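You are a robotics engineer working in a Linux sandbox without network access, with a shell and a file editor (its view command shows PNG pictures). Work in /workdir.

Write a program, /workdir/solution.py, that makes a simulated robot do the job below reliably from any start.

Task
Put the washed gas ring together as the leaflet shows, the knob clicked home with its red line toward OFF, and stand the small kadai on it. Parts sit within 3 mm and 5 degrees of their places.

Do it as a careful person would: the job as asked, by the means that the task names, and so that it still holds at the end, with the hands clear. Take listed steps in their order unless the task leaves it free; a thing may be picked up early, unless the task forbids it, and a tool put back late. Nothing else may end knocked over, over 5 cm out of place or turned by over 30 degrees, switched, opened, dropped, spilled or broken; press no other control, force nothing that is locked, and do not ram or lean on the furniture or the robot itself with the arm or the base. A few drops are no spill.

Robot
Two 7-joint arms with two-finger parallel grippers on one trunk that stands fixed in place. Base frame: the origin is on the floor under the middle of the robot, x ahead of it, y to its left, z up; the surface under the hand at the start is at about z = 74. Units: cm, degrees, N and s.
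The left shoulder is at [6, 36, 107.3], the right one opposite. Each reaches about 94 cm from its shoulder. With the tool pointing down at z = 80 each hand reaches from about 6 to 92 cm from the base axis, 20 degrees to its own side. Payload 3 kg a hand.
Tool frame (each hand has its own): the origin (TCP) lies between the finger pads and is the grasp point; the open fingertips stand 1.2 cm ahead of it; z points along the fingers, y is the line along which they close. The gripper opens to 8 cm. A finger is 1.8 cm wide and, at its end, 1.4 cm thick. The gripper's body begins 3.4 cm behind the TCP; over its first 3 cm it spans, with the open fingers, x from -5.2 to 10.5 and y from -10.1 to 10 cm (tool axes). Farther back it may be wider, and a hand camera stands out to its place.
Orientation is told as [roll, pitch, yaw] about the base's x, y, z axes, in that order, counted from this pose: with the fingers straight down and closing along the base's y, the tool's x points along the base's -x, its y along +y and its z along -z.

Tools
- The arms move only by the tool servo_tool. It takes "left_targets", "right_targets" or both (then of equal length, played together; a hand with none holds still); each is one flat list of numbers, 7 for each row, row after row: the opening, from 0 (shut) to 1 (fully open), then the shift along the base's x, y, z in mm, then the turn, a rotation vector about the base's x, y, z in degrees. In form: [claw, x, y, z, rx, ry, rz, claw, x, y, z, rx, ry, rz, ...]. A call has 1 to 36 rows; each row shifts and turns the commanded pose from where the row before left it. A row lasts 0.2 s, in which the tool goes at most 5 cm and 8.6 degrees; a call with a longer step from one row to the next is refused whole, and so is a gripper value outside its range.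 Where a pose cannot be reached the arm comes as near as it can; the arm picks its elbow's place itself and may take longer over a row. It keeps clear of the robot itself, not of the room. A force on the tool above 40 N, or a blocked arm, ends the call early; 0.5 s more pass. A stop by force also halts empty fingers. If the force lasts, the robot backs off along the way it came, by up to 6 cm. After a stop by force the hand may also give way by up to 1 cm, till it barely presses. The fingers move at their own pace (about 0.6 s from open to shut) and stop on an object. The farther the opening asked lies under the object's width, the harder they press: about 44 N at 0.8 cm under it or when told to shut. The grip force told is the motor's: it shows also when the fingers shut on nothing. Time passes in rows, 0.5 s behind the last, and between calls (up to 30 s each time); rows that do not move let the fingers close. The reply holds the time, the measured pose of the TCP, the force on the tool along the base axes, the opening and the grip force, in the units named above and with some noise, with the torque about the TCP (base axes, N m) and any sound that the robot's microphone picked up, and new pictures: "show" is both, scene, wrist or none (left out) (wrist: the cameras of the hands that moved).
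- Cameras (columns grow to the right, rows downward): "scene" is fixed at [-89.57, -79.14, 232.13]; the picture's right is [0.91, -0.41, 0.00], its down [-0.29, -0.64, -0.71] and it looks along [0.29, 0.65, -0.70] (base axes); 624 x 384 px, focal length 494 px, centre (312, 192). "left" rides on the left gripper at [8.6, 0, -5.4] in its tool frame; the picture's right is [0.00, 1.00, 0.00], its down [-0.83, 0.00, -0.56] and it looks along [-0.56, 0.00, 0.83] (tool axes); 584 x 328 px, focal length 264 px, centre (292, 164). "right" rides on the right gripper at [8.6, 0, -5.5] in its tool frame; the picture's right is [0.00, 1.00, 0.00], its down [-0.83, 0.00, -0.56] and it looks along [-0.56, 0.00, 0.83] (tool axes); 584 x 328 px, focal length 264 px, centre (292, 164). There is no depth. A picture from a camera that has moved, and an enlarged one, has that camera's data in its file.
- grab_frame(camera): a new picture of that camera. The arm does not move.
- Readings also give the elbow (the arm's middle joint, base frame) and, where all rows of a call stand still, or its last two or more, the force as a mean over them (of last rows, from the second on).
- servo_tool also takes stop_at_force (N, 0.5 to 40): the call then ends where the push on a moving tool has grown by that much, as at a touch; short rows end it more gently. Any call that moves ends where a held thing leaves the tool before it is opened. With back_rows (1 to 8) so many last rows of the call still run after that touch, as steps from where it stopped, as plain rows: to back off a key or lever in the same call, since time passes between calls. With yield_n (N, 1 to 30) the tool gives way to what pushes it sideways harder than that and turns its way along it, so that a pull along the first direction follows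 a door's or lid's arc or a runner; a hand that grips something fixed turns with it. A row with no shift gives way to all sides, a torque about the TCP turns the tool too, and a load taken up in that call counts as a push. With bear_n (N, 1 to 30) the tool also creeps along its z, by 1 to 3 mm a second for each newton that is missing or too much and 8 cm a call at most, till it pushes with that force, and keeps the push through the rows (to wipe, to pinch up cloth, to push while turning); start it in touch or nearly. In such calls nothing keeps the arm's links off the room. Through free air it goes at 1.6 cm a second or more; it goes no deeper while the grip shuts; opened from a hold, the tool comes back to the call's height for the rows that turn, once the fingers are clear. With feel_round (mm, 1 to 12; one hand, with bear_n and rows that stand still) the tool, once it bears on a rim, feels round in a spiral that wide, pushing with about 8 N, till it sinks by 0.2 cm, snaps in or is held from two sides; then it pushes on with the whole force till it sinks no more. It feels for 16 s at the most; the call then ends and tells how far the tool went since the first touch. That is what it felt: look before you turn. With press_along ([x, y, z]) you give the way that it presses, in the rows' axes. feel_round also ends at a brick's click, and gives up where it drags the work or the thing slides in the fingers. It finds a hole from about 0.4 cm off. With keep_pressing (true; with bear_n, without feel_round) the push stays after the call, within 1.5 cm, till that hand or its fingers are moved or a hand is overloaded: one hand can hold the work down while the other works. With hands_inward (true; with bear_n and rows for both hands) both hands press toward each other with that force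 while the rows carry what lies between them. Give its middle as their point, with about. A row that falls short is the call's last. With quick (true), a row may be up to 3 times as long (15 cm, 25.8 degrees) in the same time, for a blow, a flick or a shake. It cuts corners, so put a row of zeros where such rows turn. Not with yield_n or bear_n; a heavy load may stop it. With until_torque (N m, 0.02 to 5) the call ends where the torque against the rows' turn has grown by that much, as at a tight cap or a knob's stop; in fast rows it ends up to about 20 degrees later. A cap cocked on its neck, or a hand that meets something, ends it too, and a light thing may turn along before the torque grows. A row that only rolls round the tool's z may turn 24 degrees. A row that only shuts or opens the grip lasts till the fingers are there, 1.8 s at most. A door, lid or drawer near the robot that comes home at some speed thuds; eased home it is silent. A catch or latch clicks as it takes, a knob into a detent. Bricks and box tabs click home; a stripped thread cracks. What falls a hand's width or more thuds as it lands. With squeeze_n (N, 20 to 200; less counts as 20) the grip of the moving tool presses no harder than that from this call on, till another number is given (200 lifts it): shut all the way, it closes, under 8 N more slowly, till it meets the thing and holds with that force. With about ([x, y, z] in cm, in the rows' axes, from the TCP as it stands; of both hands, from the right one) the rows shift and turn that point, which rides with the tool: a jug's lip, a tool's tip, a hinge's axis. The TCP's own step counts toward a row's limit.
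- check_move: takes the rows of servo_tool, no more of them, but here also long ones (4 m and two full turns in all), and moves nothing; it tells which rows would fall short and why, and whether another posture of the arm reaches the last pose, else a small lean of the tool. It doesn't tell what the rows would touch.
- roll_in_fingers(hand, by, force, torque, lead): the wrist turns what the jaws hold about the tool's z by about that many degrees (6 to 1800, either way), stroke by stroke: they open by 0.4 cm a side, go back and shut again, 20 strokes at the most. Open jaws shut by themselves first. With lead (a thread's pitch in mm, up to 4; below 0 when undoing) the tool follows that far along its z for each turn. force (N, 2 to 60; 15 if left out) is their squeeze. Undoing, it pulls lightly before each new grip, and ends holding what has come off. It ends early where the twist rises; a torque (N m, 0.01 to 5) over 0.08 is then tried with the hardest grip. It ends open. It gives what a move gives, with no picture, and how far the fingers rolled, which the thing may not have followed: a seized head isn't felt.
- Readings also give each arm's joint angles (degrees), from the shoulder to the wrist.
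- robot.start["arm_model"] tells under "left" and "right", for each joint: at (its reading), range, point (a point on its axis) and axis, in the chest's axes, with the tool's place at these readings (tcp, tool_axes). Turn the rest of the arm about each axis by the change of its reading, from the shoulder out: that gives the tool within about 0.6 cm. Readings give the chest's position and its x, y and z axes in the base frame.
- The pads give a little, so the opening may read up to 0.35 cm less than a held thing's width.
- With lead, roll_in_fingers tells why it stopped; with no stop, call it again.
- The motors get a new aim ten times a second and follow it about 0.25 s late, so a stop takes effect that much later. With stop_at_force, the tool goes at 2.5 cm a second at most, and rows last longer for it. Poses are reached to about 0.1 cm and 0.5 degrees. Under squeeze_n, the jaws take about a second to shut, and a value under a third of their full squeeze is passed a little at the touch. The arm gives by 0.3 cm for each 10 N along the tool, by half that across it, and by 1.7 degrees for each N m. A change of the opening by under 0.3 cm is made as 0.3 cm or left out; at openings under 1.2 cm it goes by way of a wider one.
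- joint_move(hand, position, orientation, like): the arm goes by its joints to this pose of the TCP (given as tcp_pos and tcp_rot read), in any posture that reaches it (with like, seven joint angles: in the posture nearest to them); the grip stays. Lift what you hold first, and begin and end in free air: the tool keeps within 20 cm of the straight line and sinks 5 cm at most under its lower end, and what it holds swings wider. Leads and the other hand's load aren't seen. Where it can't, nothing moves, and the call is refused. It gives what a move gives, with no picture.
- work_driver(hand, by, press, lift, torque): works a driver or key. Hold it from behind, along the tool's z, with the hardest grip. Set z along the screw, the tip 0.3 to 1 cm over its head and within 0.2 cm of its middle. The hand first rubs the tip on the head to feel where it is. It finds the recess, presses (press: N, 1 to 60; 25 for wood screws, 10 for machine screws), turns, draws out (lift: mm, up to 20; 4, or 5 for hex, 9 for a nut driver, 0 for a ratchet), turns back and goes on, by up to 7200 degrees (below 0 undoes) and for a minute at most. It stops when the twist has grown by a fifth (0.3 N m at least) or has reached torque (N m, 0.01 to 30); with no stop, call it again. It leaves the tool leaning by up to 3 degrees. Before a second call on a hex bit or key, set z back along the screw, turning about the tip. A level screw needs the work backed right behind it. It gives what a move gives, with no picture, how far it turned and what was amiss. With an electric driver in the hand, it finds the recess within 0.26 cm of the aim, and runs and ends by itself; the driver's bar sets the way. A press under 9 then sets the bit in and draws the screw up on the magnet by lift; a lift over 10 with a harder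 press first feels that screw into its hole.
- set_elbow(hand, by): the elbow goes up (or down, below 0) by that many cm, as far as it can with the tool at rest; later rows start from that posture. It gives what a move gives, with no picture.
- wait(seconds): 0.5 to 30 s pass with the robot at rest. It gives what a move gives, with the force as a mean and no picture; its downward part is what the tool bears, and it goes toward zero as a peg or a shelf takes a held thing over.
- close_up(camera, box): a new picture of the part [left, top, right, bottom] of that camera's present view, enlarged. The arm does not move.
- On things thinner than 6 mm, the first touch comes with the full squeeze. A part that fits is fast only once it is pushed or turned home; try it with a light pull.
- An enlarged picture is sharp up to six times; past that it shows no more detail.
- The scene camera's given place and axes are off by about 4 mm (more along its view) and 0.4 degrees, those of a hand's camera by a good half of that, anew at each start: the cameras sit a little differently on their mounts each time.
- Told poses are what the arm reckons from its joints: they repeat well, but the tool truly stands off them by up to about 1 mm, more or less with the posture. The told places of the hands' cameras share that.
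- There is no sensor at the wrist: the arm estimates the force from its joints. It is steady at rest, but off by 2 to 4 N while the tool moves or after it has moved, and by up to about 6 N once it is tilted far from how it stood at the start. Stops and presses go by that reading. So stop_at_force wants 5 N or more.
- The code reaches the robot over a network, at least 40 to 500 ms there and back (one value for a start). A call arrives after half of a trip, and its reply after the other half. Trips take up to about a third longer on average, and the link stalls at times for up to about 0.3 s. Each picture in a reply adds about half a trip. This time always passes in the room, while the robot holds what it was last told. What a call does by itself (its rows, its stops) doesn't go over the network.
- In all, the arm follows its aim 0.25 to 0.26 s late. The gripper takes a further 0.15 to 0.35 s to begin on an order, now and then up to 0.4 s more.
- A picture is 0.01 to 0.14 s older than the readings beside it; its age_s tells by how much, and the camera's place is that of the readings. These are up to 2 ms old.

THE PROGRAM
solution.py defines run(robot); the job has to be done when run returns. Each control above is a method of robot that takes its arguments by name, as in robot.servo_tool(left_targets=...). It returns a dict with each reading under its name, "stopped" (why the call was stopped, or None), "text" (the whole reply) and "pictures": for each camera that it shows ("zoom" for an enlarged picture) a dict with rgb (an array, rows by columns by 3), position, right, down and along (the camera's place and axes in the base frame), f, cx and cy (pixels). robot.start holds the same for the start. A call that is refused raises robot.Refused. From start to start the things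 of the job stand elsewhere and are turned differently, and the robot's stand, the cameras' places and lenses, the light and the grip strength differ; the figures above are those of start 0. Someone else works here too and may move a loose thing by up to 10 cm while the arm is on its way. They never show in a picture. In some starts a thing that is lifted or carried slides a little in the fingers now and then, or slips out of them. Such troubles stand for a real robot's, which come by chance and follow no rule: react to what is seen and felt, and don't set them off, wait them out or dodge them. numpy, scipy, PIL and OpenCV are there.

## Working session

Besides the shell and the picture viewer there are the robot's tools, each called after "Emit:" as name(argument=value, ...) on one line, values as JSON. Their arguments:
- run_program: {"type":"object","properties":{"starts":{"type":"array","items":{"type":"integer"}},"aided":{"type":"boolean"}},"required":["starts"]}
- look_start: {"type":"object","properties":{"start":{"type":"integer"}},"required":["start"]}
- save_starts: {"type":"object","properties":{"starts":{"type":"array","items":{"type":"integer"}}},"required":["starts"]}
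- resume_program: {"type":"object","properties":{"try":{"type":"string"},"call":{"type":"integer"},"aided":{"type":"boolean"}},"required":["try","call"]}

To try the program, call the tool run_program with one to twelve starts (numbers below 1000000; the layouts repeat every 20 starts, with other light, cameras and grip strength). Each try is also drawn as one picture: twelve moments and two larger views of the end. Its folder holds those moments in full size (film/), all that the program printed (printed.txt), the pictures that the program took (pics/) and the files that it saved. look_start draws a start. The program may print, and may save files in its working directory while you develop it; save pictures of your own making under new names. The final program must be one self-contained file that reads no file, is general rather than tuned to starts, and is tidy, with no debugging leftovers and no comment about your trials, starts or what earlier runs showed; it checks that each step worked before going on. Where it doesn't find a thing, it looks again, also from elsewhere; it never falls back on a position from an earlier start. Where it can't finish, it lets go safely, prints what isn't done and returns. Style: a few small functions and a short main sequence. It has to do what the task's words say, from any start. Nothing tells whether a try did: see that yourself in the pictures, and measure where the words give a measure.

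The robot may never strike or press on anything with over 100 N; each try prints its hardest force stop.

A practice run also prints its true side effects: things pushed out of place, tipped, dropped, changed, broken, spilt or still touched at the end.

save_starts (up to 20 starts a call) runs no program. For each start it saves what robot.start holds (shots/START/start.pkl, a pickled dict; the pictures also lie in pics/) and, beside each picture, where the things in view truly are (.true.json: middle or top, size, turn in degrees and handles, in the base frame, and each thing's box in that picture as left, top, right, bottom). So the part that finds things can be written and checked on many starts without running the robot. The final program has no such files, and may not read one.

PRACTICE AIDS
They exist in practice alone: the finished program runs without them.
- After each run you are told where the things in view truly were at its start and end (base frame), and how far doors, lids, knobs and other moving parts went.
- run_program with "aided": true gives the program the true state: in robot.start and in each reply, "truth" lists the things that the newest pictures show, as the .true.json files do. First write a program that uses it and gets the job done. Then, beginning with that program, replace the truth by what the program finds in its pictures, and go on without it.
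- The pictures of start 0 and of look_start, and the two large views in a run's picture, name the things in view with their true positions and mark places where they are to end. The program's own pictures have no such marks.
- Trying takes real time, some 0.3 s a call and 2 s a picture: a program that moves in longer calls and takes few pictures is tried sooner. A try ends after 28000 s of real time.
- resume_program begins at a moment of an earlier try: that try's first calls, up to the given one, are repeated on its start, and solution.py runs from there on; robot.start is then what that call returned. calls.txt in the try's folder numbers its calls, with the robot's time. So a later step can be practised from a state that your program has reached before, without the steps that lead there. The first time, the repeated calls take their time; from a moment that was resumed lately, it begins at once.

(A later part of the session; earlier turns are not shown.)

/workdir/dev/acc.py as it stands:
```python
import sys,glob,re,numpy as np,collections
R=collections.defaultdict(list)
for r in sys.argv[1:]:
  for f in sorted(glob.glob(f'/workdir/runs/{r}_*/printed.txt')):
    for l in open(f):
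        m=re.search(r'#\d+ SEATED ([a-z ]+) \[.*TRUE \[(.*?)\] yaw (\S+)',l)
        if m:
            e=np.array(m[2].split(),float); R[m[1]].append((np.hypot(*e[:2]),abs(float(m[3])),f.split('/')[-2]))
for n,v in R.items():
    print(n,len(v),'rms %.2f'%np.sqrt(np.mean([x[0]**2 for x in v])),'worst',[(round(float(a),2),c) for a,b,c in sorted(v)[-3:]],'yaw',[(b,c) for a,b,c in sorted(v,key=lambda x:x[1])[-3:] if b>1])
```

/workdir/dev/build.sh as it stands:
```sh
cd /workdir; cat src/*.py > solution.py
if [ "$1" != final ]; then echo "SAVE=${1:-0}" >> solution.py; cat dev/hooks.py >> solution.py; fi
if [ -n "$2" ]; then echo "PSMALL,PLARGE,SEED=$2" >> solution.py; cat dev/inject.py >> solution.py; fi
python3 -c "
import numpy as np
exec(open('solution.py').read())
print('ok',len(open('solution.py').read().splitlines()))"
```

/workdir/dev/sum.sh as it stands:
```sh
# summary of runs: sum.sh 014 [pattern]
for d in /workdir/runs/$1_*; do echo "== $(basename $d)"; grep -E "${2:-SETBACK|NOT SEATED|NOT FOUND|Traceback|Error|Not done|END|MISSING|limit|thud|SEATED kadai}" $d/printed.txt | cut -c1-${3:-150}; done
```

Emit:
run_program(starts=[52,53,54,55,56,57,58,59,61,66,67,68], aided=true)

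```text
start 52: the program ran to its end; ended at 494 s after 323 calls; force stops 0; side effects: none; picture: runs/037_start52/film.png
truly, at the start (base frame, cm): single gas ring middle [55.8, 23.3, 78.2], turned -80.0 degrees; round drip tray middle [42.5, 59.8, 75.0], turned -92.0 degrees; grey burner base middle [47.9, 1.0, 75.5], turned -94.0 degrees; brass flame ring middle [40.5, -4.5, 75.0], turned -94.0 degrees; black burner top middle [47.1, -10.9, 75.1], turned -94.0 degrees; four prong pot rest middle [58.9, 50.3, 77.4], turned -92.0 degrees; small aluminium kadai middle [60.8, -8.7, 77.5], turned -94.0 degrees; teal drying tray middle [52.8, -8.1, 74.6], turned -94.0 degrees; gas ring leaflet middle [83.0, 23.0, 87.3], turned -90.0 degrees; yellow napkin middle [71.1, -35.9, 74.6], its own corners [[63.7, -35.8, 74.1], [53.4, -45.4, 74.2], [72.1, -29.7, 74.2], [90.5, -29.3, 74.9]], 54% lying open
truly, at the end (base frame, cm): single gas ring middle [55.8, 23.3, 78.2], turned -80.0 degrees; round drip tray middle [58.5, 23.9, 80.6], turned -73.0 degrees; four prong pot rest middle [58.6, 23.9, 83.0], turned -79.0 degrees; small aluminium kadai middle [58.5, 23.9, 89.1], turned -79.0 degrees; black gas ring knob middle [47.5, 14.2, 81.5], turned -79.0 degrees; blue drying tray middle [51.5, 54.2, 74.6], turned -92.0 degrees
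.24 [58.53 23.93 89.13 | 0.1 -0.0 10.6]  err [-0.07  0.03  0.13] yaw -0.4 truetilt 0
 484.4 #318    open 2.8 w 2.8 F [ 0.8  0.  -0.1]
 488.1 #322    see l o066 kadai score 0.59 vis 0.80 [58.43 23.83 86.00 | 0.0 0.0 10.2]  err [-0.07 -0.07  0.  ] yaw -0.8 truetilt 0
 488.1 #322 SEATED kadai [-0.07 0.02 0.03 | 0.0 0.0 -0.0] TRUE [-0.03  0.11  0.  ] yaw 1 tilt 0
 493.6 #323 END cpu 88

start 53: the program ran to its end; ended at 304 s after 229 calls; force stops 0; side effects: none; picture: runs/037_start53/film.png
truly, at the start (base frame, cm): single gas ring middle [56.1, 27.8, 78.2], turned -85.0 degrees; round drip tray middle [41.8, 62.4, 75.0], turned -86.0 degrees; grey burner base middle [47.1, 6.5, 75.5], turned -91.0 degrees; brass flame ring middle [40.0, 0.6, 75.0], turned -91.0 degrees; black burner top middle [46.9, -5.5, 75.1], turned -91.0 degrees; four prong pot rest middle [59.2, 54.9, 77.4], turned -86.0 degrees; small aluminium kadai middle [60.4, -2.6, 77.5], turned -91.0 degrees; black gas ring knob middle [37.9, -13.4, 75.6], turned 179.0 degrees; yellow napkin middle [71.1, -31.0, 74.6], its own corners [[63.6, -30.8, 74.1], [53.4, -40.4, 74.2], [72.1, -24.8, 74.2], [90.5, -24.3, 74.9]], 54% lying open; teal drying tray middle [52.4, -2.4, 74.6], turned -91.0 degrees
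truly, at the end (base frame, cm): single gas ring middle [56.1, 27.8, 78.2], turned -85.0 degrees; round drip tray middle [58.9, 28.2, 80.6], turned -82.0 degrees; four prong pot rest middle [58.8, 28.1, 83.0], turned -85.0 degrees; small aluminium kadai middle [58.9, 28.1, 89.1], turned -85.0 degrees; black gas ring knob middle [47.0, 19.5, 81.5], turned -86.0 degrees; blue drying tray middle [51.4, 57.9, 74.6], turned -86.0 degrees
 0.24 [58.87 28.05 89.16 | -0.2 0.2 5.9]  err [-0.03 -0.05  0.16] yaw -0.1 truetilt 1
 294.3 #224    open 2.8 w 2.79 F [-1.9  1.1  0.8]
 298.4 #228    see l o050 kadai score 0.59 vis 0.82 [58.79 28.06 85.95 | -0.0 0.0 5.5]  err [-0.11 -0.04 -0.05] yaw 0.5 truetilt 0
 298.4 #228 SEATED kadai [-0.02 -0.02 -0.02 | -0.0 0.0 0.3] TRUE [0.03 0.04 0.  ] yaw 0 tilt 0
 303.6 #229 END cpu 38

start 54: the program ran to its end; ended at 485 s after 307 calls; force stops 0; side effects: none; picture: runs/037_start54/film.png
truly, at the start (base frame, cm): single gas ring middle [43.6, 8.5, 78.2], turned -88.0 degrees; round drip tray middle [37.4, 43.7, 75.0], turned -90.0 degrees; grey burner base middle [42.0, -11.9, 75.5], turned -88.0 degrees; brass flame ring middle [35.3, -18.2, 75.0], turned -88.0 degrees; black burner top middle [42.5, -23.9, 75.1], turned -88.0 degrees; four prong pot rest middle [54.2, 34.9, 77.4], turned -90.0 degrees; small aluminium kadai middle [55.9, -20.1, 77.5], turned -88.0 degrees; black gas ring knob middle [37.1, -39.3, 75.2], turned 36.0 degrees; gas ring leaflet middle [77.9, 13.0, 87.3], turned -90.0 degrees; teal drying tray middle [47.9, -20.5, 74.6], turned -88.0 degrees; blue drying tray middle [46.6, 38.5, 74.6], turned -90.0 degrees
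truly, at the end (base frame, cm): single gas ring middle [43.6, 8.5, 78.2], turned -88.0 degrees; round drip tray middle [46.4, 8.7, 80.6], turned -92.0 degrees; grey burner base middle [46.5, 8.6, 82.3], turned -82.0 degrees; brass flame ring middle [46.5, 8.7, 83.5], turned -88.0 degrees; black burner top middle [46.4, 8.6, 84.2], turned -76.0 degrees; four prong pot rest middle [46.5, 8.7, 83.0], turned -88.0 degrees; small aluminium kadai middle [46.4, 8.5, 89.1], turned -88.0 degrees; black gas ring knob middle [34.1, 0.6, 81.5], turned -90.0 degrees; blue drying tray middle [46.6, 38.5, 74.6], turned -90.0 degrees
75 vis 0.19 [46.42 8.65 89.21 | 0.1 -0.3 1.8]  err [0.02 0.05 0.11] yaw -0.2 truetilt 0
 474.0 #302    open 2.8 w 2.78 F [-0.9 -0.3  1.4]
 478.1 #306    see r o063 kadai score 0.54 vis 0.80 [46.30 8.69 86.13 | 0.0 0.0 2.1]  err [-0.1   0.19  0.13] yaw 0.1 truetilt 0
 478.1 #306 SEATED kadai [-0.14 0.08 0.15 | 0.0 0.0 0.2] TRUE [ 0.01 -0.11  0.  ] yaw 0 tilt 0
 485.3 #307 END cpu 74

start 55: the program ran to its end; ended at 332 s after 234 calls; force stops 0; side effects: none; picture: runs/037_start55/film.png
truly, at the start (base frame, cm): single gas ring middle [60.1, 24.1, 78.2], turned -91.0 degrees; round drip tray middle [53.8, 62.5, 75.0], turned -91.0 degrees; grey burner base middle [52.3, 3.8, 75.5], turned -144.0 degrees; brass flame ring middle [49.5, -4.2, 75.0], turned -90.0 degrees; black burner top middle [56.5, -10.2, 75.1], turned -90.0 degrees; four prong pot rest middle [70.3, 53.3, 77.4], turned -91.0 degrees; small aluminium kadai middle [70.0, -7.0, 77.5], turned -90.0 degrees; black gas ring knob middle [54.8, -24.4, 75.2], turned -60.0 degrees; teal drying tray middle [62.0, -7.0, 74.6], turned -90.0 degrees; yellow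 napkin middle [81.1, -35.9, 74.6], its own corners [[73.7, -35.8, 74.1], [63.4, -45.4, 74.2], [82.1, -29.7, 74.2], [100.5, -29.3, 74.9]], 54% lying open; blue drying tray middle [62.8, 57.1, 74.6], turned -91.0 degrees
truly, at the end (base frame, cm): single gas ring middle [60.1, 24.1, 78.2], turned -91.0 degrees; round drip tray middle [62.9, 24.0, 80.6], turned -93.0 degrees; grey burner base middle [62.9, 24.1, 82.3], turned -149.0 degrees; brass flame ring middle [62.9, 24.1, 83.5], turned -87.0 degrees; black burner top middle [62.9, 24.1, 84.2], turned -93.0 degrees; four prong pot rest middle [62.9, 24.1, 83.0], turned -91.0 degrees; small aluminium kadai middle [62.9, 24.1, 89.1], turned -92.0 degrees; black gas ring knob middle [50.2, 16.7, 81.5], turned -91.0 degrees
is 0.28 [62.94 24.09 89.16 | -0.0 -0.0 -1.1]  err [ 0.04 -0.01  0.16] yaw 0.9 truetilt 0
 322.0 #229    open 2.8 w 2.78 F [0.5 0.7 2.7]
 325.9 #233    see l o049 kadai score 0.59 vis 0.78 [62.88 24.00 86.08 | 0.0 0.0 -1.3]  err [-0.02 -0.1   0.08] yaw 0.7 truetilt 0
 325.9 #233 SEATED kadai [-0.03 -0.06 0.09 | 0.0 0.0 -0.4] TRUE [0.01 0.04 0.  ] yaw -1 tilt 0
 332.0 #234 END cpu 35

start 56: the program ran to its end; ended at 484 s after 303 calls; force stops 0; side effects: none; picture: runs/037_start56/film.png
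truly, at the start (base frame, cm): single gas ring middle [48.2, 23.2, 78.2], turned -82.0 degrees; round drip tray middle [36.8, 62.7, 75.0], turned -91.0 degrees; grey burner base middle [41.1, 1.0, 75.5], turned -88.0 degrees; brass flame ring middle [33.8, 1.4, 75.0], turned 94.0 degrees; black burner top middle [41.6, -10.9, 75.1], turned -88.0 degrees; four prong pot rest middle [53.5, 53.7, 77.4], turned -91.0 degrees; small aluminium kadai middle [55.0, -7.2, 77.5], turned -88.0 degrees; teal drying tray middle [47.0, -7.5, 74.6], turned -88.0 degrees; gas ring leaflet middle [78.3, 21.0, 87.3], turned -88.0 degrees; yellow napkin middle [66.1, -35.9, 74.6], its own corners [[58.7, -35.8, 74.1], [48.4, -45.4, 74.2], [67.1, -29.7, 74.2], [85.5, -29.3, 74.9]], 54% lying open
truly, at the end (base frame, cm): single gas ring middle [48.2, 23.2, 78.2], turned -82.0 degrees; round drip tray middle [51.0, 23.6, 80.6], turned -72.0 degrees; four prong pot rest middle [50.9, 23.7, 83.0], turned -82.0 degrees; small aluminium kadai middle [51.0, 23.7, 89.1], turned -81.0 degrees; black gas ring knob middle [39.5, 14.4, 81.5], turned -82.0 degrees; blue drying tray middle [45.9, 57.4, 74.6], turned -91.0 degrees
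5 vis 0.28 [50.87 23.67 89.09 | -0.0 0.2 8.0]  err [-0.03  0.07  0.09] yaw 0.0 truetilt 1
 475.0 #298    open 2.8 w 2.79 F [-1.1  0.   1.6]
 478.9 #302    see l o062 kadai score 0.64 vis 0.83 [50.95 23.66 86.01 | 0.0 0.0 8.3]  err [-0.05 -0.04  0.01] yaw -0.7 truetilt 0
 478.9 #302 SEATED kadai [0.03 0.03 0.03 | 0.0 0.0 0.5] TRUE [0.05 0.1  0.  ] yaw 1 tilt 0
 484.1 #303 END cpu 71

start 57: the program ran to its end; ended at 352 s after 239 calls; force stops 0; side effects: none; picture: runs/037_start57/film.png
truly, at the start (base frame, cm): single gas ring middle [47.0, 12.0, 78.2], turned -84.0 degrees; round drip tray middle [36.7, 46.8, 75.0], turned -86.0 degrees; grey burner base middle [41.2, -8.5, 75.5], turned -89.0 degrees; brass flame ring middle [33.5, -6.7, 75.0], turned 80.0 degrees; black burner top middle [34.2, -15.4, 75.1], turned 4.0 degrees; four prong pot rest middle [54.0, 39.1, 77.4], turned -86.0 degrees; small aluminium kadai middle [54.8, -17.0, 77.5], turned -89.0 degrees; black gas ring knob middle [44.1, -33.0, 75.2], turned -38.0 degrees; gas ring leaflet middle [78.3, 14.7, 87.3], turned -86.0 degrees; teal drying tray middle [46.8, -17.1, 74.6], turned -89.0 degrees; blue drying tray middle [46.2, 42.2, 74.6], turned -86.0 degrees; yellow napkin middle [66.1, -46.0, 74.6], its own corners [[58.6, -45.8, 74.1], [48.4, -55.4, 74.2], [67.1, -39.8, 74.2], [85.5, -39.3, 74.9]], 54% lying open
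truly, at the end (base frame, cm): single gas ring middle [47.0, 12.0, 78.2], turned -84.0 degrees; round drip tray middle [49.8, 12.2, 80.6], turned -81.0 degrees; grey burner base middle [49.8, 12.3, 82.3], turned -82.0 degrees; brass flame ring middle [49.7, 12.4, 83.5], turned 85.0 degrees; black burner top middle [49.7, 12.3, 84.2], turned 13.0 degrees; four prong pot rest middle [49.7, 12.3, 83.0], turned -84.0 degrees; small aluminium kadai middle [49.8, 12.5, 89.1], turned -84.0 degrees; black gas ring knob middle [38.1, 3.5, 81.5], turned -83.0 degrees; blue drying tray middle [46.2, 42.2, 74.6], turned -86.0 degrees
vis 0.28 [49.78 12.42 89.17 | -0.0 0.1 6.2]  err [-0.02  0.02  0.17] yaw 0.2 truetilt 1
 340.4 #234    open 2.8 w 2.78 F [ 2.1 -2.   0.3]
 344.6 #238    see r o050 kadai score 0.57 vis 0.82 [49.67 12.48 86.09 | 0.0 0.0 5.8]  err [-0.13 -0.02  0.09] yaw -0.2 truetilt 0
 344.6 #238 SEATED kadai [-0.07 0.10 0.12 | 0.0 0.0 -0.2] TRUE [0.05 0.19 0.  ] yaw 0 tilt 0
 352.2 #239 END cpu 36

start 58: the program ran to its end; ended at 323 s after 224 calls; force stops 0; side effects: none; picture: runs/037_start58/film.png
truly, at the start (base frame, cm): single gas ring middle [48.9, 27.0, 78.2], turned -90.0 degrees; round drip tray middle [37.5, 66.0, 75.0], turned -91.0 degrees; grey burner base middle [35.0, 8.9, 75.5], turned -31.0 degrees; brass flame ring middle [34.5, 0.8, 75.0], turned -90.0 degrees; black burner top middle [41.5, -5.2, 75.1], turned -90.0 degrees; four prong pot rest middle [54.1, 56.8, 77.4], turned -91.0 degrees; small aluminium kadai middle [55.0, -2.0, 77.5], turned -90.0 degrees; teal drying tray middle [47.0, -2.0, 74.6], turned -90.0 degrees; yellow napkin middle [66.1, -31.0, 74.6], its own corners [[58.6, -30.8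, 74.1], [48.4, -40.4, 74.2], [67.1, -24.8, 74.2], [85.5, -24.3, 74.9]], 54% lying open; gas ring leaflet middle [77.2, 27.9, 87.3], turned -88.0 degrees; blue drying tray middle [46.6, 60.6, 74.6], turned -91.0 degrees
truly, at the end (base frame, cm): single gas ring middle [48.9, 27.0, 78.2], turned -90.0 degrees; round drip tray middle [51.7, 27.0, 80.6], turned -93.0 degrees; four prong pot rest middle [51.7, 27.1, 83.0], turned -90.0 degrees; small aluminium kadai middle [51.7, 27.1, 89.1], turned -89.0 degrees; black gas ring knob middle [39.1, 19.5, 81.5], turned -90.0 degrees; blue drying tray middle [46.6, 60.6, 74.6], turned -91.0 degrees
vis 0.25 [51.74 26.98 89.22 | -0.1 -0.2 0.1]  err [ 0.04 -0.02  0.12] yaw -0.9 truetilt 0
 313.8 #219    open 2.8 w 2.77 F [ 0.4  0.9 -0.4]
 317.9 #223    see l o049 kadai score 0.60 vis 0.86 [51.76 27.02 86.07 | 0.0 0.0 1.0]  err [ 0.06 -0.08  0.07] yaw 0.0 truetilt 0
 317.9 #223 SEATED kadai [0.01 -0.02 0.10 | 0.0 0.0 0.9] TRUE [0.01 0.09 0.  ] yaw 1 tilt 0
 323.3 #224 END cpu 36

start 59: the program ran to its end; ended at 309 s after 233 calls; force stops 0; side effects: none; picture: runs/037_start59/film.png
truly, at the start (base frame, cm): single gas ring middle [53.5, 23.4, 78.2], turned -86.0 degrees; round drip tray middle [42.2, 59.0, 75.0], turned -93.0 degrees; grey burner base middle [40.9, 3.1, 75.5], turned 80.0 degrees; brass flame ring middle [39.5, -4.2, 75.0], turned -90.0 degrees; black burner top middle [46.5, -10.2, 75.1], turned -90.0 degrees; four prong pot rest middle [58.5, 49.3, 77.4], turned -93.0 degrees; small aluminium kadai middle [59.6, -2.8, 77.5], turned -90.0 degrees; black gas ring knob middle [34.4, -24.1, 75.2], turned -32.0 degrees; gas ring leaflet middle [82.9, 26.0, 87.3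], turned -86.0 degrees; teal drying tray middle [52.0, -7.0, 74.6], turned -90.0 degrees; blue drying tray middle [51.1, 53.3, 74.6], turned -93.0 degrees; yellow napkin middle [71.1, -35.9, 74.6], its own corners [[63.7, -35.8, 74.1], [53.4, -45.4, 74.2], [72.1, -29.7, 74.2], [90.5, -29.3, 74.9]], 54% lying open
truly, at the end (base frame, cm): single gas ring middle [53.5, 23.4, 78.2], turned -86.0 degrees; round drip tray middle [56.3, 23.6, 80.6], turned -87.0 degrees; four prong pot rest middle [56.3, 23.7, 83.0], turned -86.0 degrees; small aluminium kadai middle [56.4, 23.7, 89.1], turned -85.0 degrees; black gas ring knob middle [44.3, 15.2, 81.5], turned -85.0 degrees; blue drying tray middle [51.1, 53.3, 74.6], turned -93.0 degrees
3 vis 0.25 [56.19 23.70 89.16 | -0.0 0.0 4.5]  err [-0.11 -0.    0.06] yaw -0.5 truetilt 0
 300.2 #228    open 2.8 w 2.8 F [-1.   0.   0.9]
 303.9 #232    see l o050 kadai score 0.58 vis 0.83 [56.29 23.74 85.94 | 0.0 0.0 5.0]  err [-0.11  0.04 -0.06] yaw 0.0 truetilt 0
 303.9 #232 SEATED kadai [0.05 0.08 -0.02 | 0.0 0.0 0.9] TRUE [0.12 0.09 0.  ] yaw 1 tilt 0
 309.3 #233 END cpu 37

start 61: the program ran to its end; ended at 343 s after 231 calls; force stops 0; side effects: none; picture: runs/037_start61/film.png
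truly, at the start (base frame, cm): single gas ring middle [52.9, 17.3, 78.2], turned 92.0 degrees; round drip tray middle [35.8, 53.9, 75.0], turned -91.0 degrees; grey burner base middle [40.6, -2.6, 75.5], turned 111.0 degrees; brass flame ring middle [34.9, -10.8, 75.0], turned -88.0 degrees; black burner top middle [42.1, -16.6, 75.1], turned -88.0 degrees; four prong pot rest middle [52.5, 44.9, 77.4], turned -91.0 degrees; small aluminium kadai middle [55.9, -9.6, 77.5], turned -90.0 degrees; black gas ring knob middle [37.2, -25.2, 75.6], turned -12.0 degrees; teal drying tray middle [47.5, -13.2, 74.6], turned -88.0 degrees; gas ring leaflet middle [78.0, 18.0, 87.3], turned -90.0 degrees; yellow napkin middle [66.1, -41.0, 74.6], its own corners [[58.6, -40.8, 74.1], [48.4, -50.4, 74.2], [67.1, -34.8, 74.2], [85.5, -34.3, 74.9]], 54% lying open; blue drying tray middle [45.0, 48.6, 74.6], turned -91.0 degrees
truly, at the end (base frame, cm): single gas ring middle [52.9, 17.3, 78.2], turned 92.0 degrees; round drip tray middle [50.0, 17.0, 80.6], turned -86.0 degrees; grey burner base middle [50.0, 17.2, 82.3], turned 118.0 degrees; brass flame ring middle [50.1, 17.2, 83.5], turned -89.0 degrees; black burner top middle [50.0, 17.1, 84.2], turned -88.0 degrees; four prong pot rest middle [50.2, 17.2, 83.0], turned -87.0 degrees; small aluminium kadai middle [50.0, 17.2, 89.1], turned -86.0 degrees; black gas ring knob middle [62.3, 25.2, 81.5], turned 93.0 degrees; blue drying tray middle [45.0, 48.6, 74.6], turned -91.0 degrees
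s 0.28 [50.06 17.08 89.22 | 0.2 -0.3 2.2]  err [ 0.06 -0.02  0.12] yaw -1.8 truetilt 0
 332.9 #226    open 2.8 w 2.8 F [-0.5 -1.   1.3]
 337.2 #230    see l o050 kadai score 0.58 vis 0.84 [50.08 17.12 86.02 | 0.0 0.0 3.4]  err [ 0.08 -0.08  0.02] yaw -0.6 truetilt 0
 337.2 #230 SEATED kadai [0.02 -0.00 0.03 | 0.0 0.0 1.0] TRUE [ 0.11 -0.01  0.  ] yaw 2 tilt 0
 343.3 #231 END cpu 37

start 66: the program ran to its end; ended at 329 s after 233 calls; force stops 0; side effects: none; picture: runs/037_start66/film.png
truly, at the start (base frame, cm): single gas ring middle [44.9, 12.6, 78.2], turned -96.0 degrees; round drip tray middle [38.1, 48.4, 75.0], turned -93.0 degrees; grey burner base middle [41.5, -8.2, 75.5], turned -90.0 degrees; brass flame ring middle [34.5, -14.2, 75.0], turned -90.0 degrees; black burner top middle [41.5, -20.2, 75.1], turned -90.0 degrees; four prong pot rest middle [54.4, 38.8, 77.4], turned -93.0 degrees; small aluminium kadai middle [55.0, -17.0, 77.5], turned -90.0 degrees; black gas ring knob middle [37.3, -33.1, 75.2], turned -66.0 degrees; gas ring leaflet middle [78.0, 14.4, 87.3], turned -91.0 degrees; yellow napkin middle [66.1, -46.0, 74.6], its own corners [[58.6, -45.8, 74.1], [48.4, -55.4, 74.2], [67.1, -39.8, 74.2], [85.5, -39.3, 74.9]], 54% lying open; teal drying tray middle [47.0, -17.0, 74.6], turned -90.0 degrees; blue drying tray middle [47.0, 42.7, 74.6], turned -93.0 degrees
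truly, at the end (base frame, cm): single gas ring middle [44.9, 12.6, 78.2], turned -96.0 degrees; round drip tray middle [47.7, 12.3, 80.6], turned -98.0 degrees; grey burner base middle [47.7, 12.3, 82.3], turned -94.0 degrees; brass flame ring middle [47.7, 12.3, 83.5], turned -95.0 degrees; black burner top middle [47.7, 12.3, 84.2], turned -96.0 degrees; four prong pot rest middle [47.6, 12.2, 83.0], turned -97.0 degrees; small aluminium kadai middle [47.8, 12.3, 89.1], turned -96.0 degrees; black gas ring knob middle [34.3, 6.2, 81.5], turned -97.0 degrees; blue drying tray middle [47.0, 42.7, 74.6], turned -93.0 degrees
.74 vis 0.28 [47.72 12.26 89.18 | 0.2 0.1 -6.7]  err [0.02 0.06 0.08] yaw 0.3 truetilt 0
 317.3 #228    open 2.8 w 2.79 F [2.5 0.2 0.3]
 321.3 #232    see r o049 kadai score 0.60 vis 0.82 [47.70 12.34 86.04 | 0.0 0.0 -6.3]  err [-0.1   0.04  0.04] yaw -0.3 truetilt 0
 321.3 #232 SEATED kadai [0.00 0.03 0.07 | 0.0 0.0 0.1] TRUE [ 0.13 -0.01  0.  ] yaw 0 tilt 0
 328.9 #233 END cpu 36

start 67: the program ran to its end; ended at 677 s after 347 calls; force stops 0; side effects: none; picture: runs/037_start67/film.png
truly, at the start (base frame, cm): single gas ring middle [66.5, 8.0, 78.2], turned -101.0 degrees; round drip tray middle [54.3, 47.4, 75.0], turned -90.0 degrees; grey burner base middle [56.5, -13.2, 75.5], turned -90.0 degrees; brass flame ring middle [49.5, -19.2, 75.0], turned -90.0 degrees; black burner top middle [56.5, -25.2, 75.1], turned -90.0 degrees; four prong pot rest middle [71.0, 38.6, 77.4], turned -90.0 degrees; small aluminium kadai middle [70.0, -22.0, 77.5], turned -90.0 degrees; black gas ring knob middle [60.4, -38.8, 75.2], turned 173.0 degrees; teal drying tray middle [62.0, -22.0, 74.6], turned -90.0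 degrees; gas ring leaflet middle [93.0, 8.0, 87.3], turned -90.0 degrees; yellow napkin middle [81.1, -50.9, 74.6], its own corners [[73.7, -50.8, 74.1], [63.4, -60.4, 74.2], [82.1, -44.7, 74.2], [100.5, -44.3, 74.9]], 54% lying open; blue drying tray middle [63.4, 42.2, 74.6], turned -90.0 degrees
truly, at the end (base frame, cm): single gas ring middle [66.5, 8.0, 78.2], turned -101.0 degrees; round drip tray middle [69.2, 7.5, 80.6], turned -100.0 degrees; grey burner base middle [69.2, 7.5, 82.3], turned -102.0 degrees; brass flame ring middle [69.1, 7.5, 83.5], turned -109.0 degrees; black burner top middle [69.0, 7.5, 84.2], turned -105.0 degrees; four prong pot rest middle [69.2, 7.6, 83.0], turned -101.0 degrees; small aluminium kadai middle [69.1, 7.4, 89.1], turned -102.0 degrees; black gas ring knob middle [55.4, 2.5, 81.5], turned -101.0 degrees
9.17 7.28 89.13 | -0.1 -0.1 -11.6]  err [ 0.07 -0.02  0.03] yaw 1.4 truetilt 0
 665.1 #342    open 2.8 w 2.78 F [ 2.  -1.5  2.1]
 669.4 #346    see r o068 kadai score 0.57 vis 0.82 [69.10 7.32 86.05 | -0.0 0.0 -12.5]  err [ 0.   -0.08  0.05] yaw -0.5 truetilt 0
 669.4 #346 SEATED kadai [-0.05 -0.13 0.06 | -0.0 0.0 -1.1] TRUE [-0.12 -0.1   0.  ] yaw -1 tilt 0
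 677.0 #347 END cpu 103

start 68: the program ran to its end; ended at 390 s after 233 calls; force stops 0; side effects: none; picture: runs/037_start68/film.png
truly, at the start (base frame, cm): single gas ring middle [50.8, 14.0, 78.2], turned -83.0 degrees; round drip tray middle [36.0, 49.4, 75.0], turned -88.0 degrees; grey burner base middle [41.9, -7.3, 75.5], turned -87.0 degrees; brass flame ring middle [34.5, -12.2, 75.0], turned -97.0 degrees; black burner top middle [42.5, -19.2, 75.1], turned -87.0 degrees; four prong pot rest middle [53.1, 41.3, 77.4], turned -88.0 degrees; small aluminium kadai middle [55.8, -15.4, 77.5], turned -87.0 degrees; black gas ring knob middle [32.2, -34.3, 75.2], turned -89.0 degrees; gas ring leaflet middle [78.0, 13.0, 87.3], turned -90.0 degrees; teal drying tray middle [47.8, -15.8, 74.6], turned -87.0 degrees; yellow napkin middle [66.1, -46.0, 74.6], its own corners [[58.6, -45.8, 74.1], [48.4, -55.4, 74.2], [67.1, -39.8, 74.2], [85.5, -39.3, 74.9]], 54% lying open; blue drying tray middle [45.4, 44.6, 74.6], turned -88.0 degrees
truly, at the end (base frame, cm): single gas ring middle [50.8, 14.0, 78.2], turned -83.0 degrees; round drip tray middle [53.6, 14.4, 80.6], turned -80.0 degrees; grey burner base middle [53.6, 14.3, 82.3], turned -81.0 degrees; brass flame ring middle [53.7, 14.3, 83.5], turned -91.0 degrees; black burner top middle [53.6, 14.4, 84.2], turned -77.0 degrees; four prong pot rest middle [53.5, 14.4, 83.0], turned -84.0 degrees; small aluminium kadai middle [53.6, 14.3, 89.1], turned -84.0 degrees; black gas ring knob middle [41.9, 5.4, 81.5], turned -84.0 degrees; blue drying tray middle [45.4, 44.6, 74.6], turned -88.0 degrees
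.70 vis 0.23 [53.65 14.31 89.13 | 0.0 0.0 6.4]  err [0.05 0.11 0.13] yaw 0.4 truetilt 1
 377.1 #228    open 2.8 w 2.78 F [ 1.9 -1.6  2.6]
 381.6 #232    see r o049 kadai score 0.58 vis 0.80 [53.61 14.34 86.05 | 0.0 0.0 6.0]  err [0.01 0.04 0.05] yaw 0.0 truetilt 0
 381.6 #232 SEATED kadai [-0.06 0.02 0.08 | 0.0 0.0 -0.7] TRUE [ 0.03 -0.05  0.  ] yaw -1 tilt 0
 389.9 #233 END cpu 36
```

```bash
cd /workdir && sh dev/sum.sh 037 "SETBACK|NOT SEATED|NOT FOUND|Traceback|Error|Not done|MISSING|limit|thud|EXAMINE|spots|HANDED|UPRIGHT" 190; python3 dev/acc.py 037
```

```text
== 037_start52
  36.7 #20 SETBACK the part has slipped out of the fingers [42.41, 59.63, 81.06]
  52.1 #29 spots drip tray [[42.5, 59.4, 75.0]] true [42.4, 59.5, 75.0] tilt 0 age 0
  80.9 #40 EXAMINE drip tray ['o004'] score 0.64 (array([42.4, 59.5, 75. ]), 'tilt 2') true [42.4, 59.5, 75.0] tilt 0 age 0
 105.1 #54 SETBACK the part has slipped out of the fingers [42.48, 59.5, 81.08]
 121.1 #63 spots drip tray [[42.5, 59.2, 75.0]] true [42.4, 59.4, 75.0] tilt 0 age 0
 148.6 #74 EXAMINE drip tray ['o010'] score 0.64 (array([42.3, 59.3, 74.9]), 'tilt 2') true [42.4, 59.4, 75.0] tilt 0 age 0
 170.7 #85 SETBACK the part has slipped out of the fingers [42.46, 59.39, 78.01]
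 187.2 #94 spots drip tray [[42.6, 59.3, 75.0]] true [42.4, 59.5, 75.0] tilt 0 age 0
 214.0 #105 EXAMINE drip tray ['o015'] score 0.64 (array([42.4, 59.5, 74.9]), 'tilt 2') true [42.4, 59.5, 75.0] tilt 0 age 0
== 037_start53
== 037_start54
  37.9 #20 SETBACK the part has slipped out of the fingers [37.44, 43.74, 86.21]
  54.0 #29 spots drip tray [[37.3, 43.7, 75.0]] true [37.2, 43.6, 75.0] tilt 0 age 0
  82.7 #40 EXAMINE drip tray ['o004'] score 0.64 (array([37.2, 43.6, 74.9]), 'tilt 2') true [37.2, 43.6, 75.0] tilt 0 age 0
 284.7 #181 SETBACK the part has slipped out of the fingers [49.59, 39.55, 84.67]
 301.4 #190 spots pot rest [[53.7, 35.4, 74.7], [47.4, 8.2, 81.4], [45.4, 8.2, 81.4], [45.2, 10.3, 81.4]] true [53.7, 35.6, 77.4] tilt 0 age 0
 328.7 #201 EXAMINE pot rest ['o039'] score 0.57 (array([53.6, 35.5, 74.5]), 'tilt 0') true [53.7, 35.6, 77.4] tilt 0 age 0
== 037_start55
== 037_start56
  39.1 #21 SETBACK the part has slipped out of the fingers [36.79, 62.74, 86.07]
  55.0 #30 spots drip tray [[36.8, 63.0, 75.0], [61.1, 4.1, 75.0]] true [36.8, 62.9, 75.0] tilt 0 age 0
  83.9 #41 EXAMINE drip tray ['o004'] score 0.67 (array([36.8, 62.9, 74.9]), 'tilt 1') true [36.8, 62.9, 75.0] tilt 0 age 0
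 148.6 #85 SETBACK the part has slipped out of the fingers [41.07, 1.05, 80.97]
 167.8 #94 spots burner base [[41.0, 0.6, 75.5], [47.4, 14.2, 82.6], [45.7, 15.3, 82.6], [54.1, 19.8, 82.6]] true [40.8, 0.9, 75.5] tilt 0 age 0
 194.9 #105 EXAMINE burner base ['o017'] score 0.60 (array([40.8,  0.9, 75.4]), 'tilt 0') true [40.8, 0.9, 75.5] tilt 0 age 0
== 037_start57
== 037_start58
== 037_start59
== 037_start61
== 037_start66
== 037_start67
  92.5 #51 SETBACK the part has slipped out of the fingers [56.36, -13.12, 80.96]
 114.2 #60 spots burner base [[56.4, -13.1, 75.4], [63.2, 0.3, 82.6], [61.1, 13.4, 82.6], [64.9, -0.8, 82.6]] true [56.4, -13.2, 75.5] tilt 0 age 0
 144.7 #71 EXAMINE burner base ['o011'] score 0.53 (array([ 56.4, -13.2,  75.4]), 'tilt 0') true [56.4, -13.2, 75.5] tilt 0 age 0
 233.4 #118 SETBACK the part has slipped out of the fingers [49.49, -19.2, 86.87]
 254.7 #127 spots flame ring [[49.6, -19.1, 75.1]] true [49.6, -19.2, 75.0] tilt 0 age 0
 285.6 #138 EXAMINE flame ring ['o024'] score 0.68 (array([ 49.6, -19.2,  75. ]), 'tilt 0') true [49.6, -19.2, 75.0] tilt 0 age 0
 327.4 #154 SETBACK the part has slipped out of the fingers [49.51, -19.25, 80.9]
 349.1 #163 spots flame ring [[49.5, -19.1, 75.1]] true [49.5, -19.3, 75.0] tilt 0 age 0
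 380.0 #174 EXAMINE flame ring ['o030'] score 0.68 (array([ 49.5, -19.3,  75. ]), 'tilt 0') true [49.5, -19.3, 75.0] tilt 0 age 0
== 037_start68
drip tray 12 rms 0.10 worst [(0.11, '037_start52'), (0.14, '037_start53'), (0.22, '037_start61')] yaw []
burner base 12 rms 0.07 worst [(0.11, '037_start54'), (0.11, '037_start61'), (0.11, '037_start52')] yaw []
flame ring 12 rms 0.08 worst [(0.09, '037_start59'), (0.11, '037_start56'), (0.11, '037_start52')] yaw []
burner top 12 rms 0.12 worst [(0.15, '037_start61'), (0.15, '037_start52'), (0.24, '037_start67')] yaw []
pot rest 12 rms 0.10 worst [(0.12, '037_start67'), (0.14, '037_start66'), (0.14, '037_start54')] yaw []
knob 12 rms 0.07 worst [(0.08, '037_start66'), (0.09, '037_start68'), (0.15, '037_start61')] yaw [(2.0, '037_start54')]
kadai 12 rms 0.12 worst [(0.15, '037_start59'), (0.16, '037_start67'), (0.2, '037_start57')] yaw [(2.0, '037_start61')]
```

```bash
cd /workdir && sh dev/build.sh final && grep -n -E "truth|pickle|open\(|imwrite|\.save|print\(" solution.py; md5sum solution.py; cp solution.py final_v38.py
```

```text
ok 1177
1161:            print(setback)
1172:            print("Not done:", ", ".join(step.part.name for step in to_do))
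1177:        print(setback)
dd03ac740622873d7b1e3a9229fd4fea  solution.py
```

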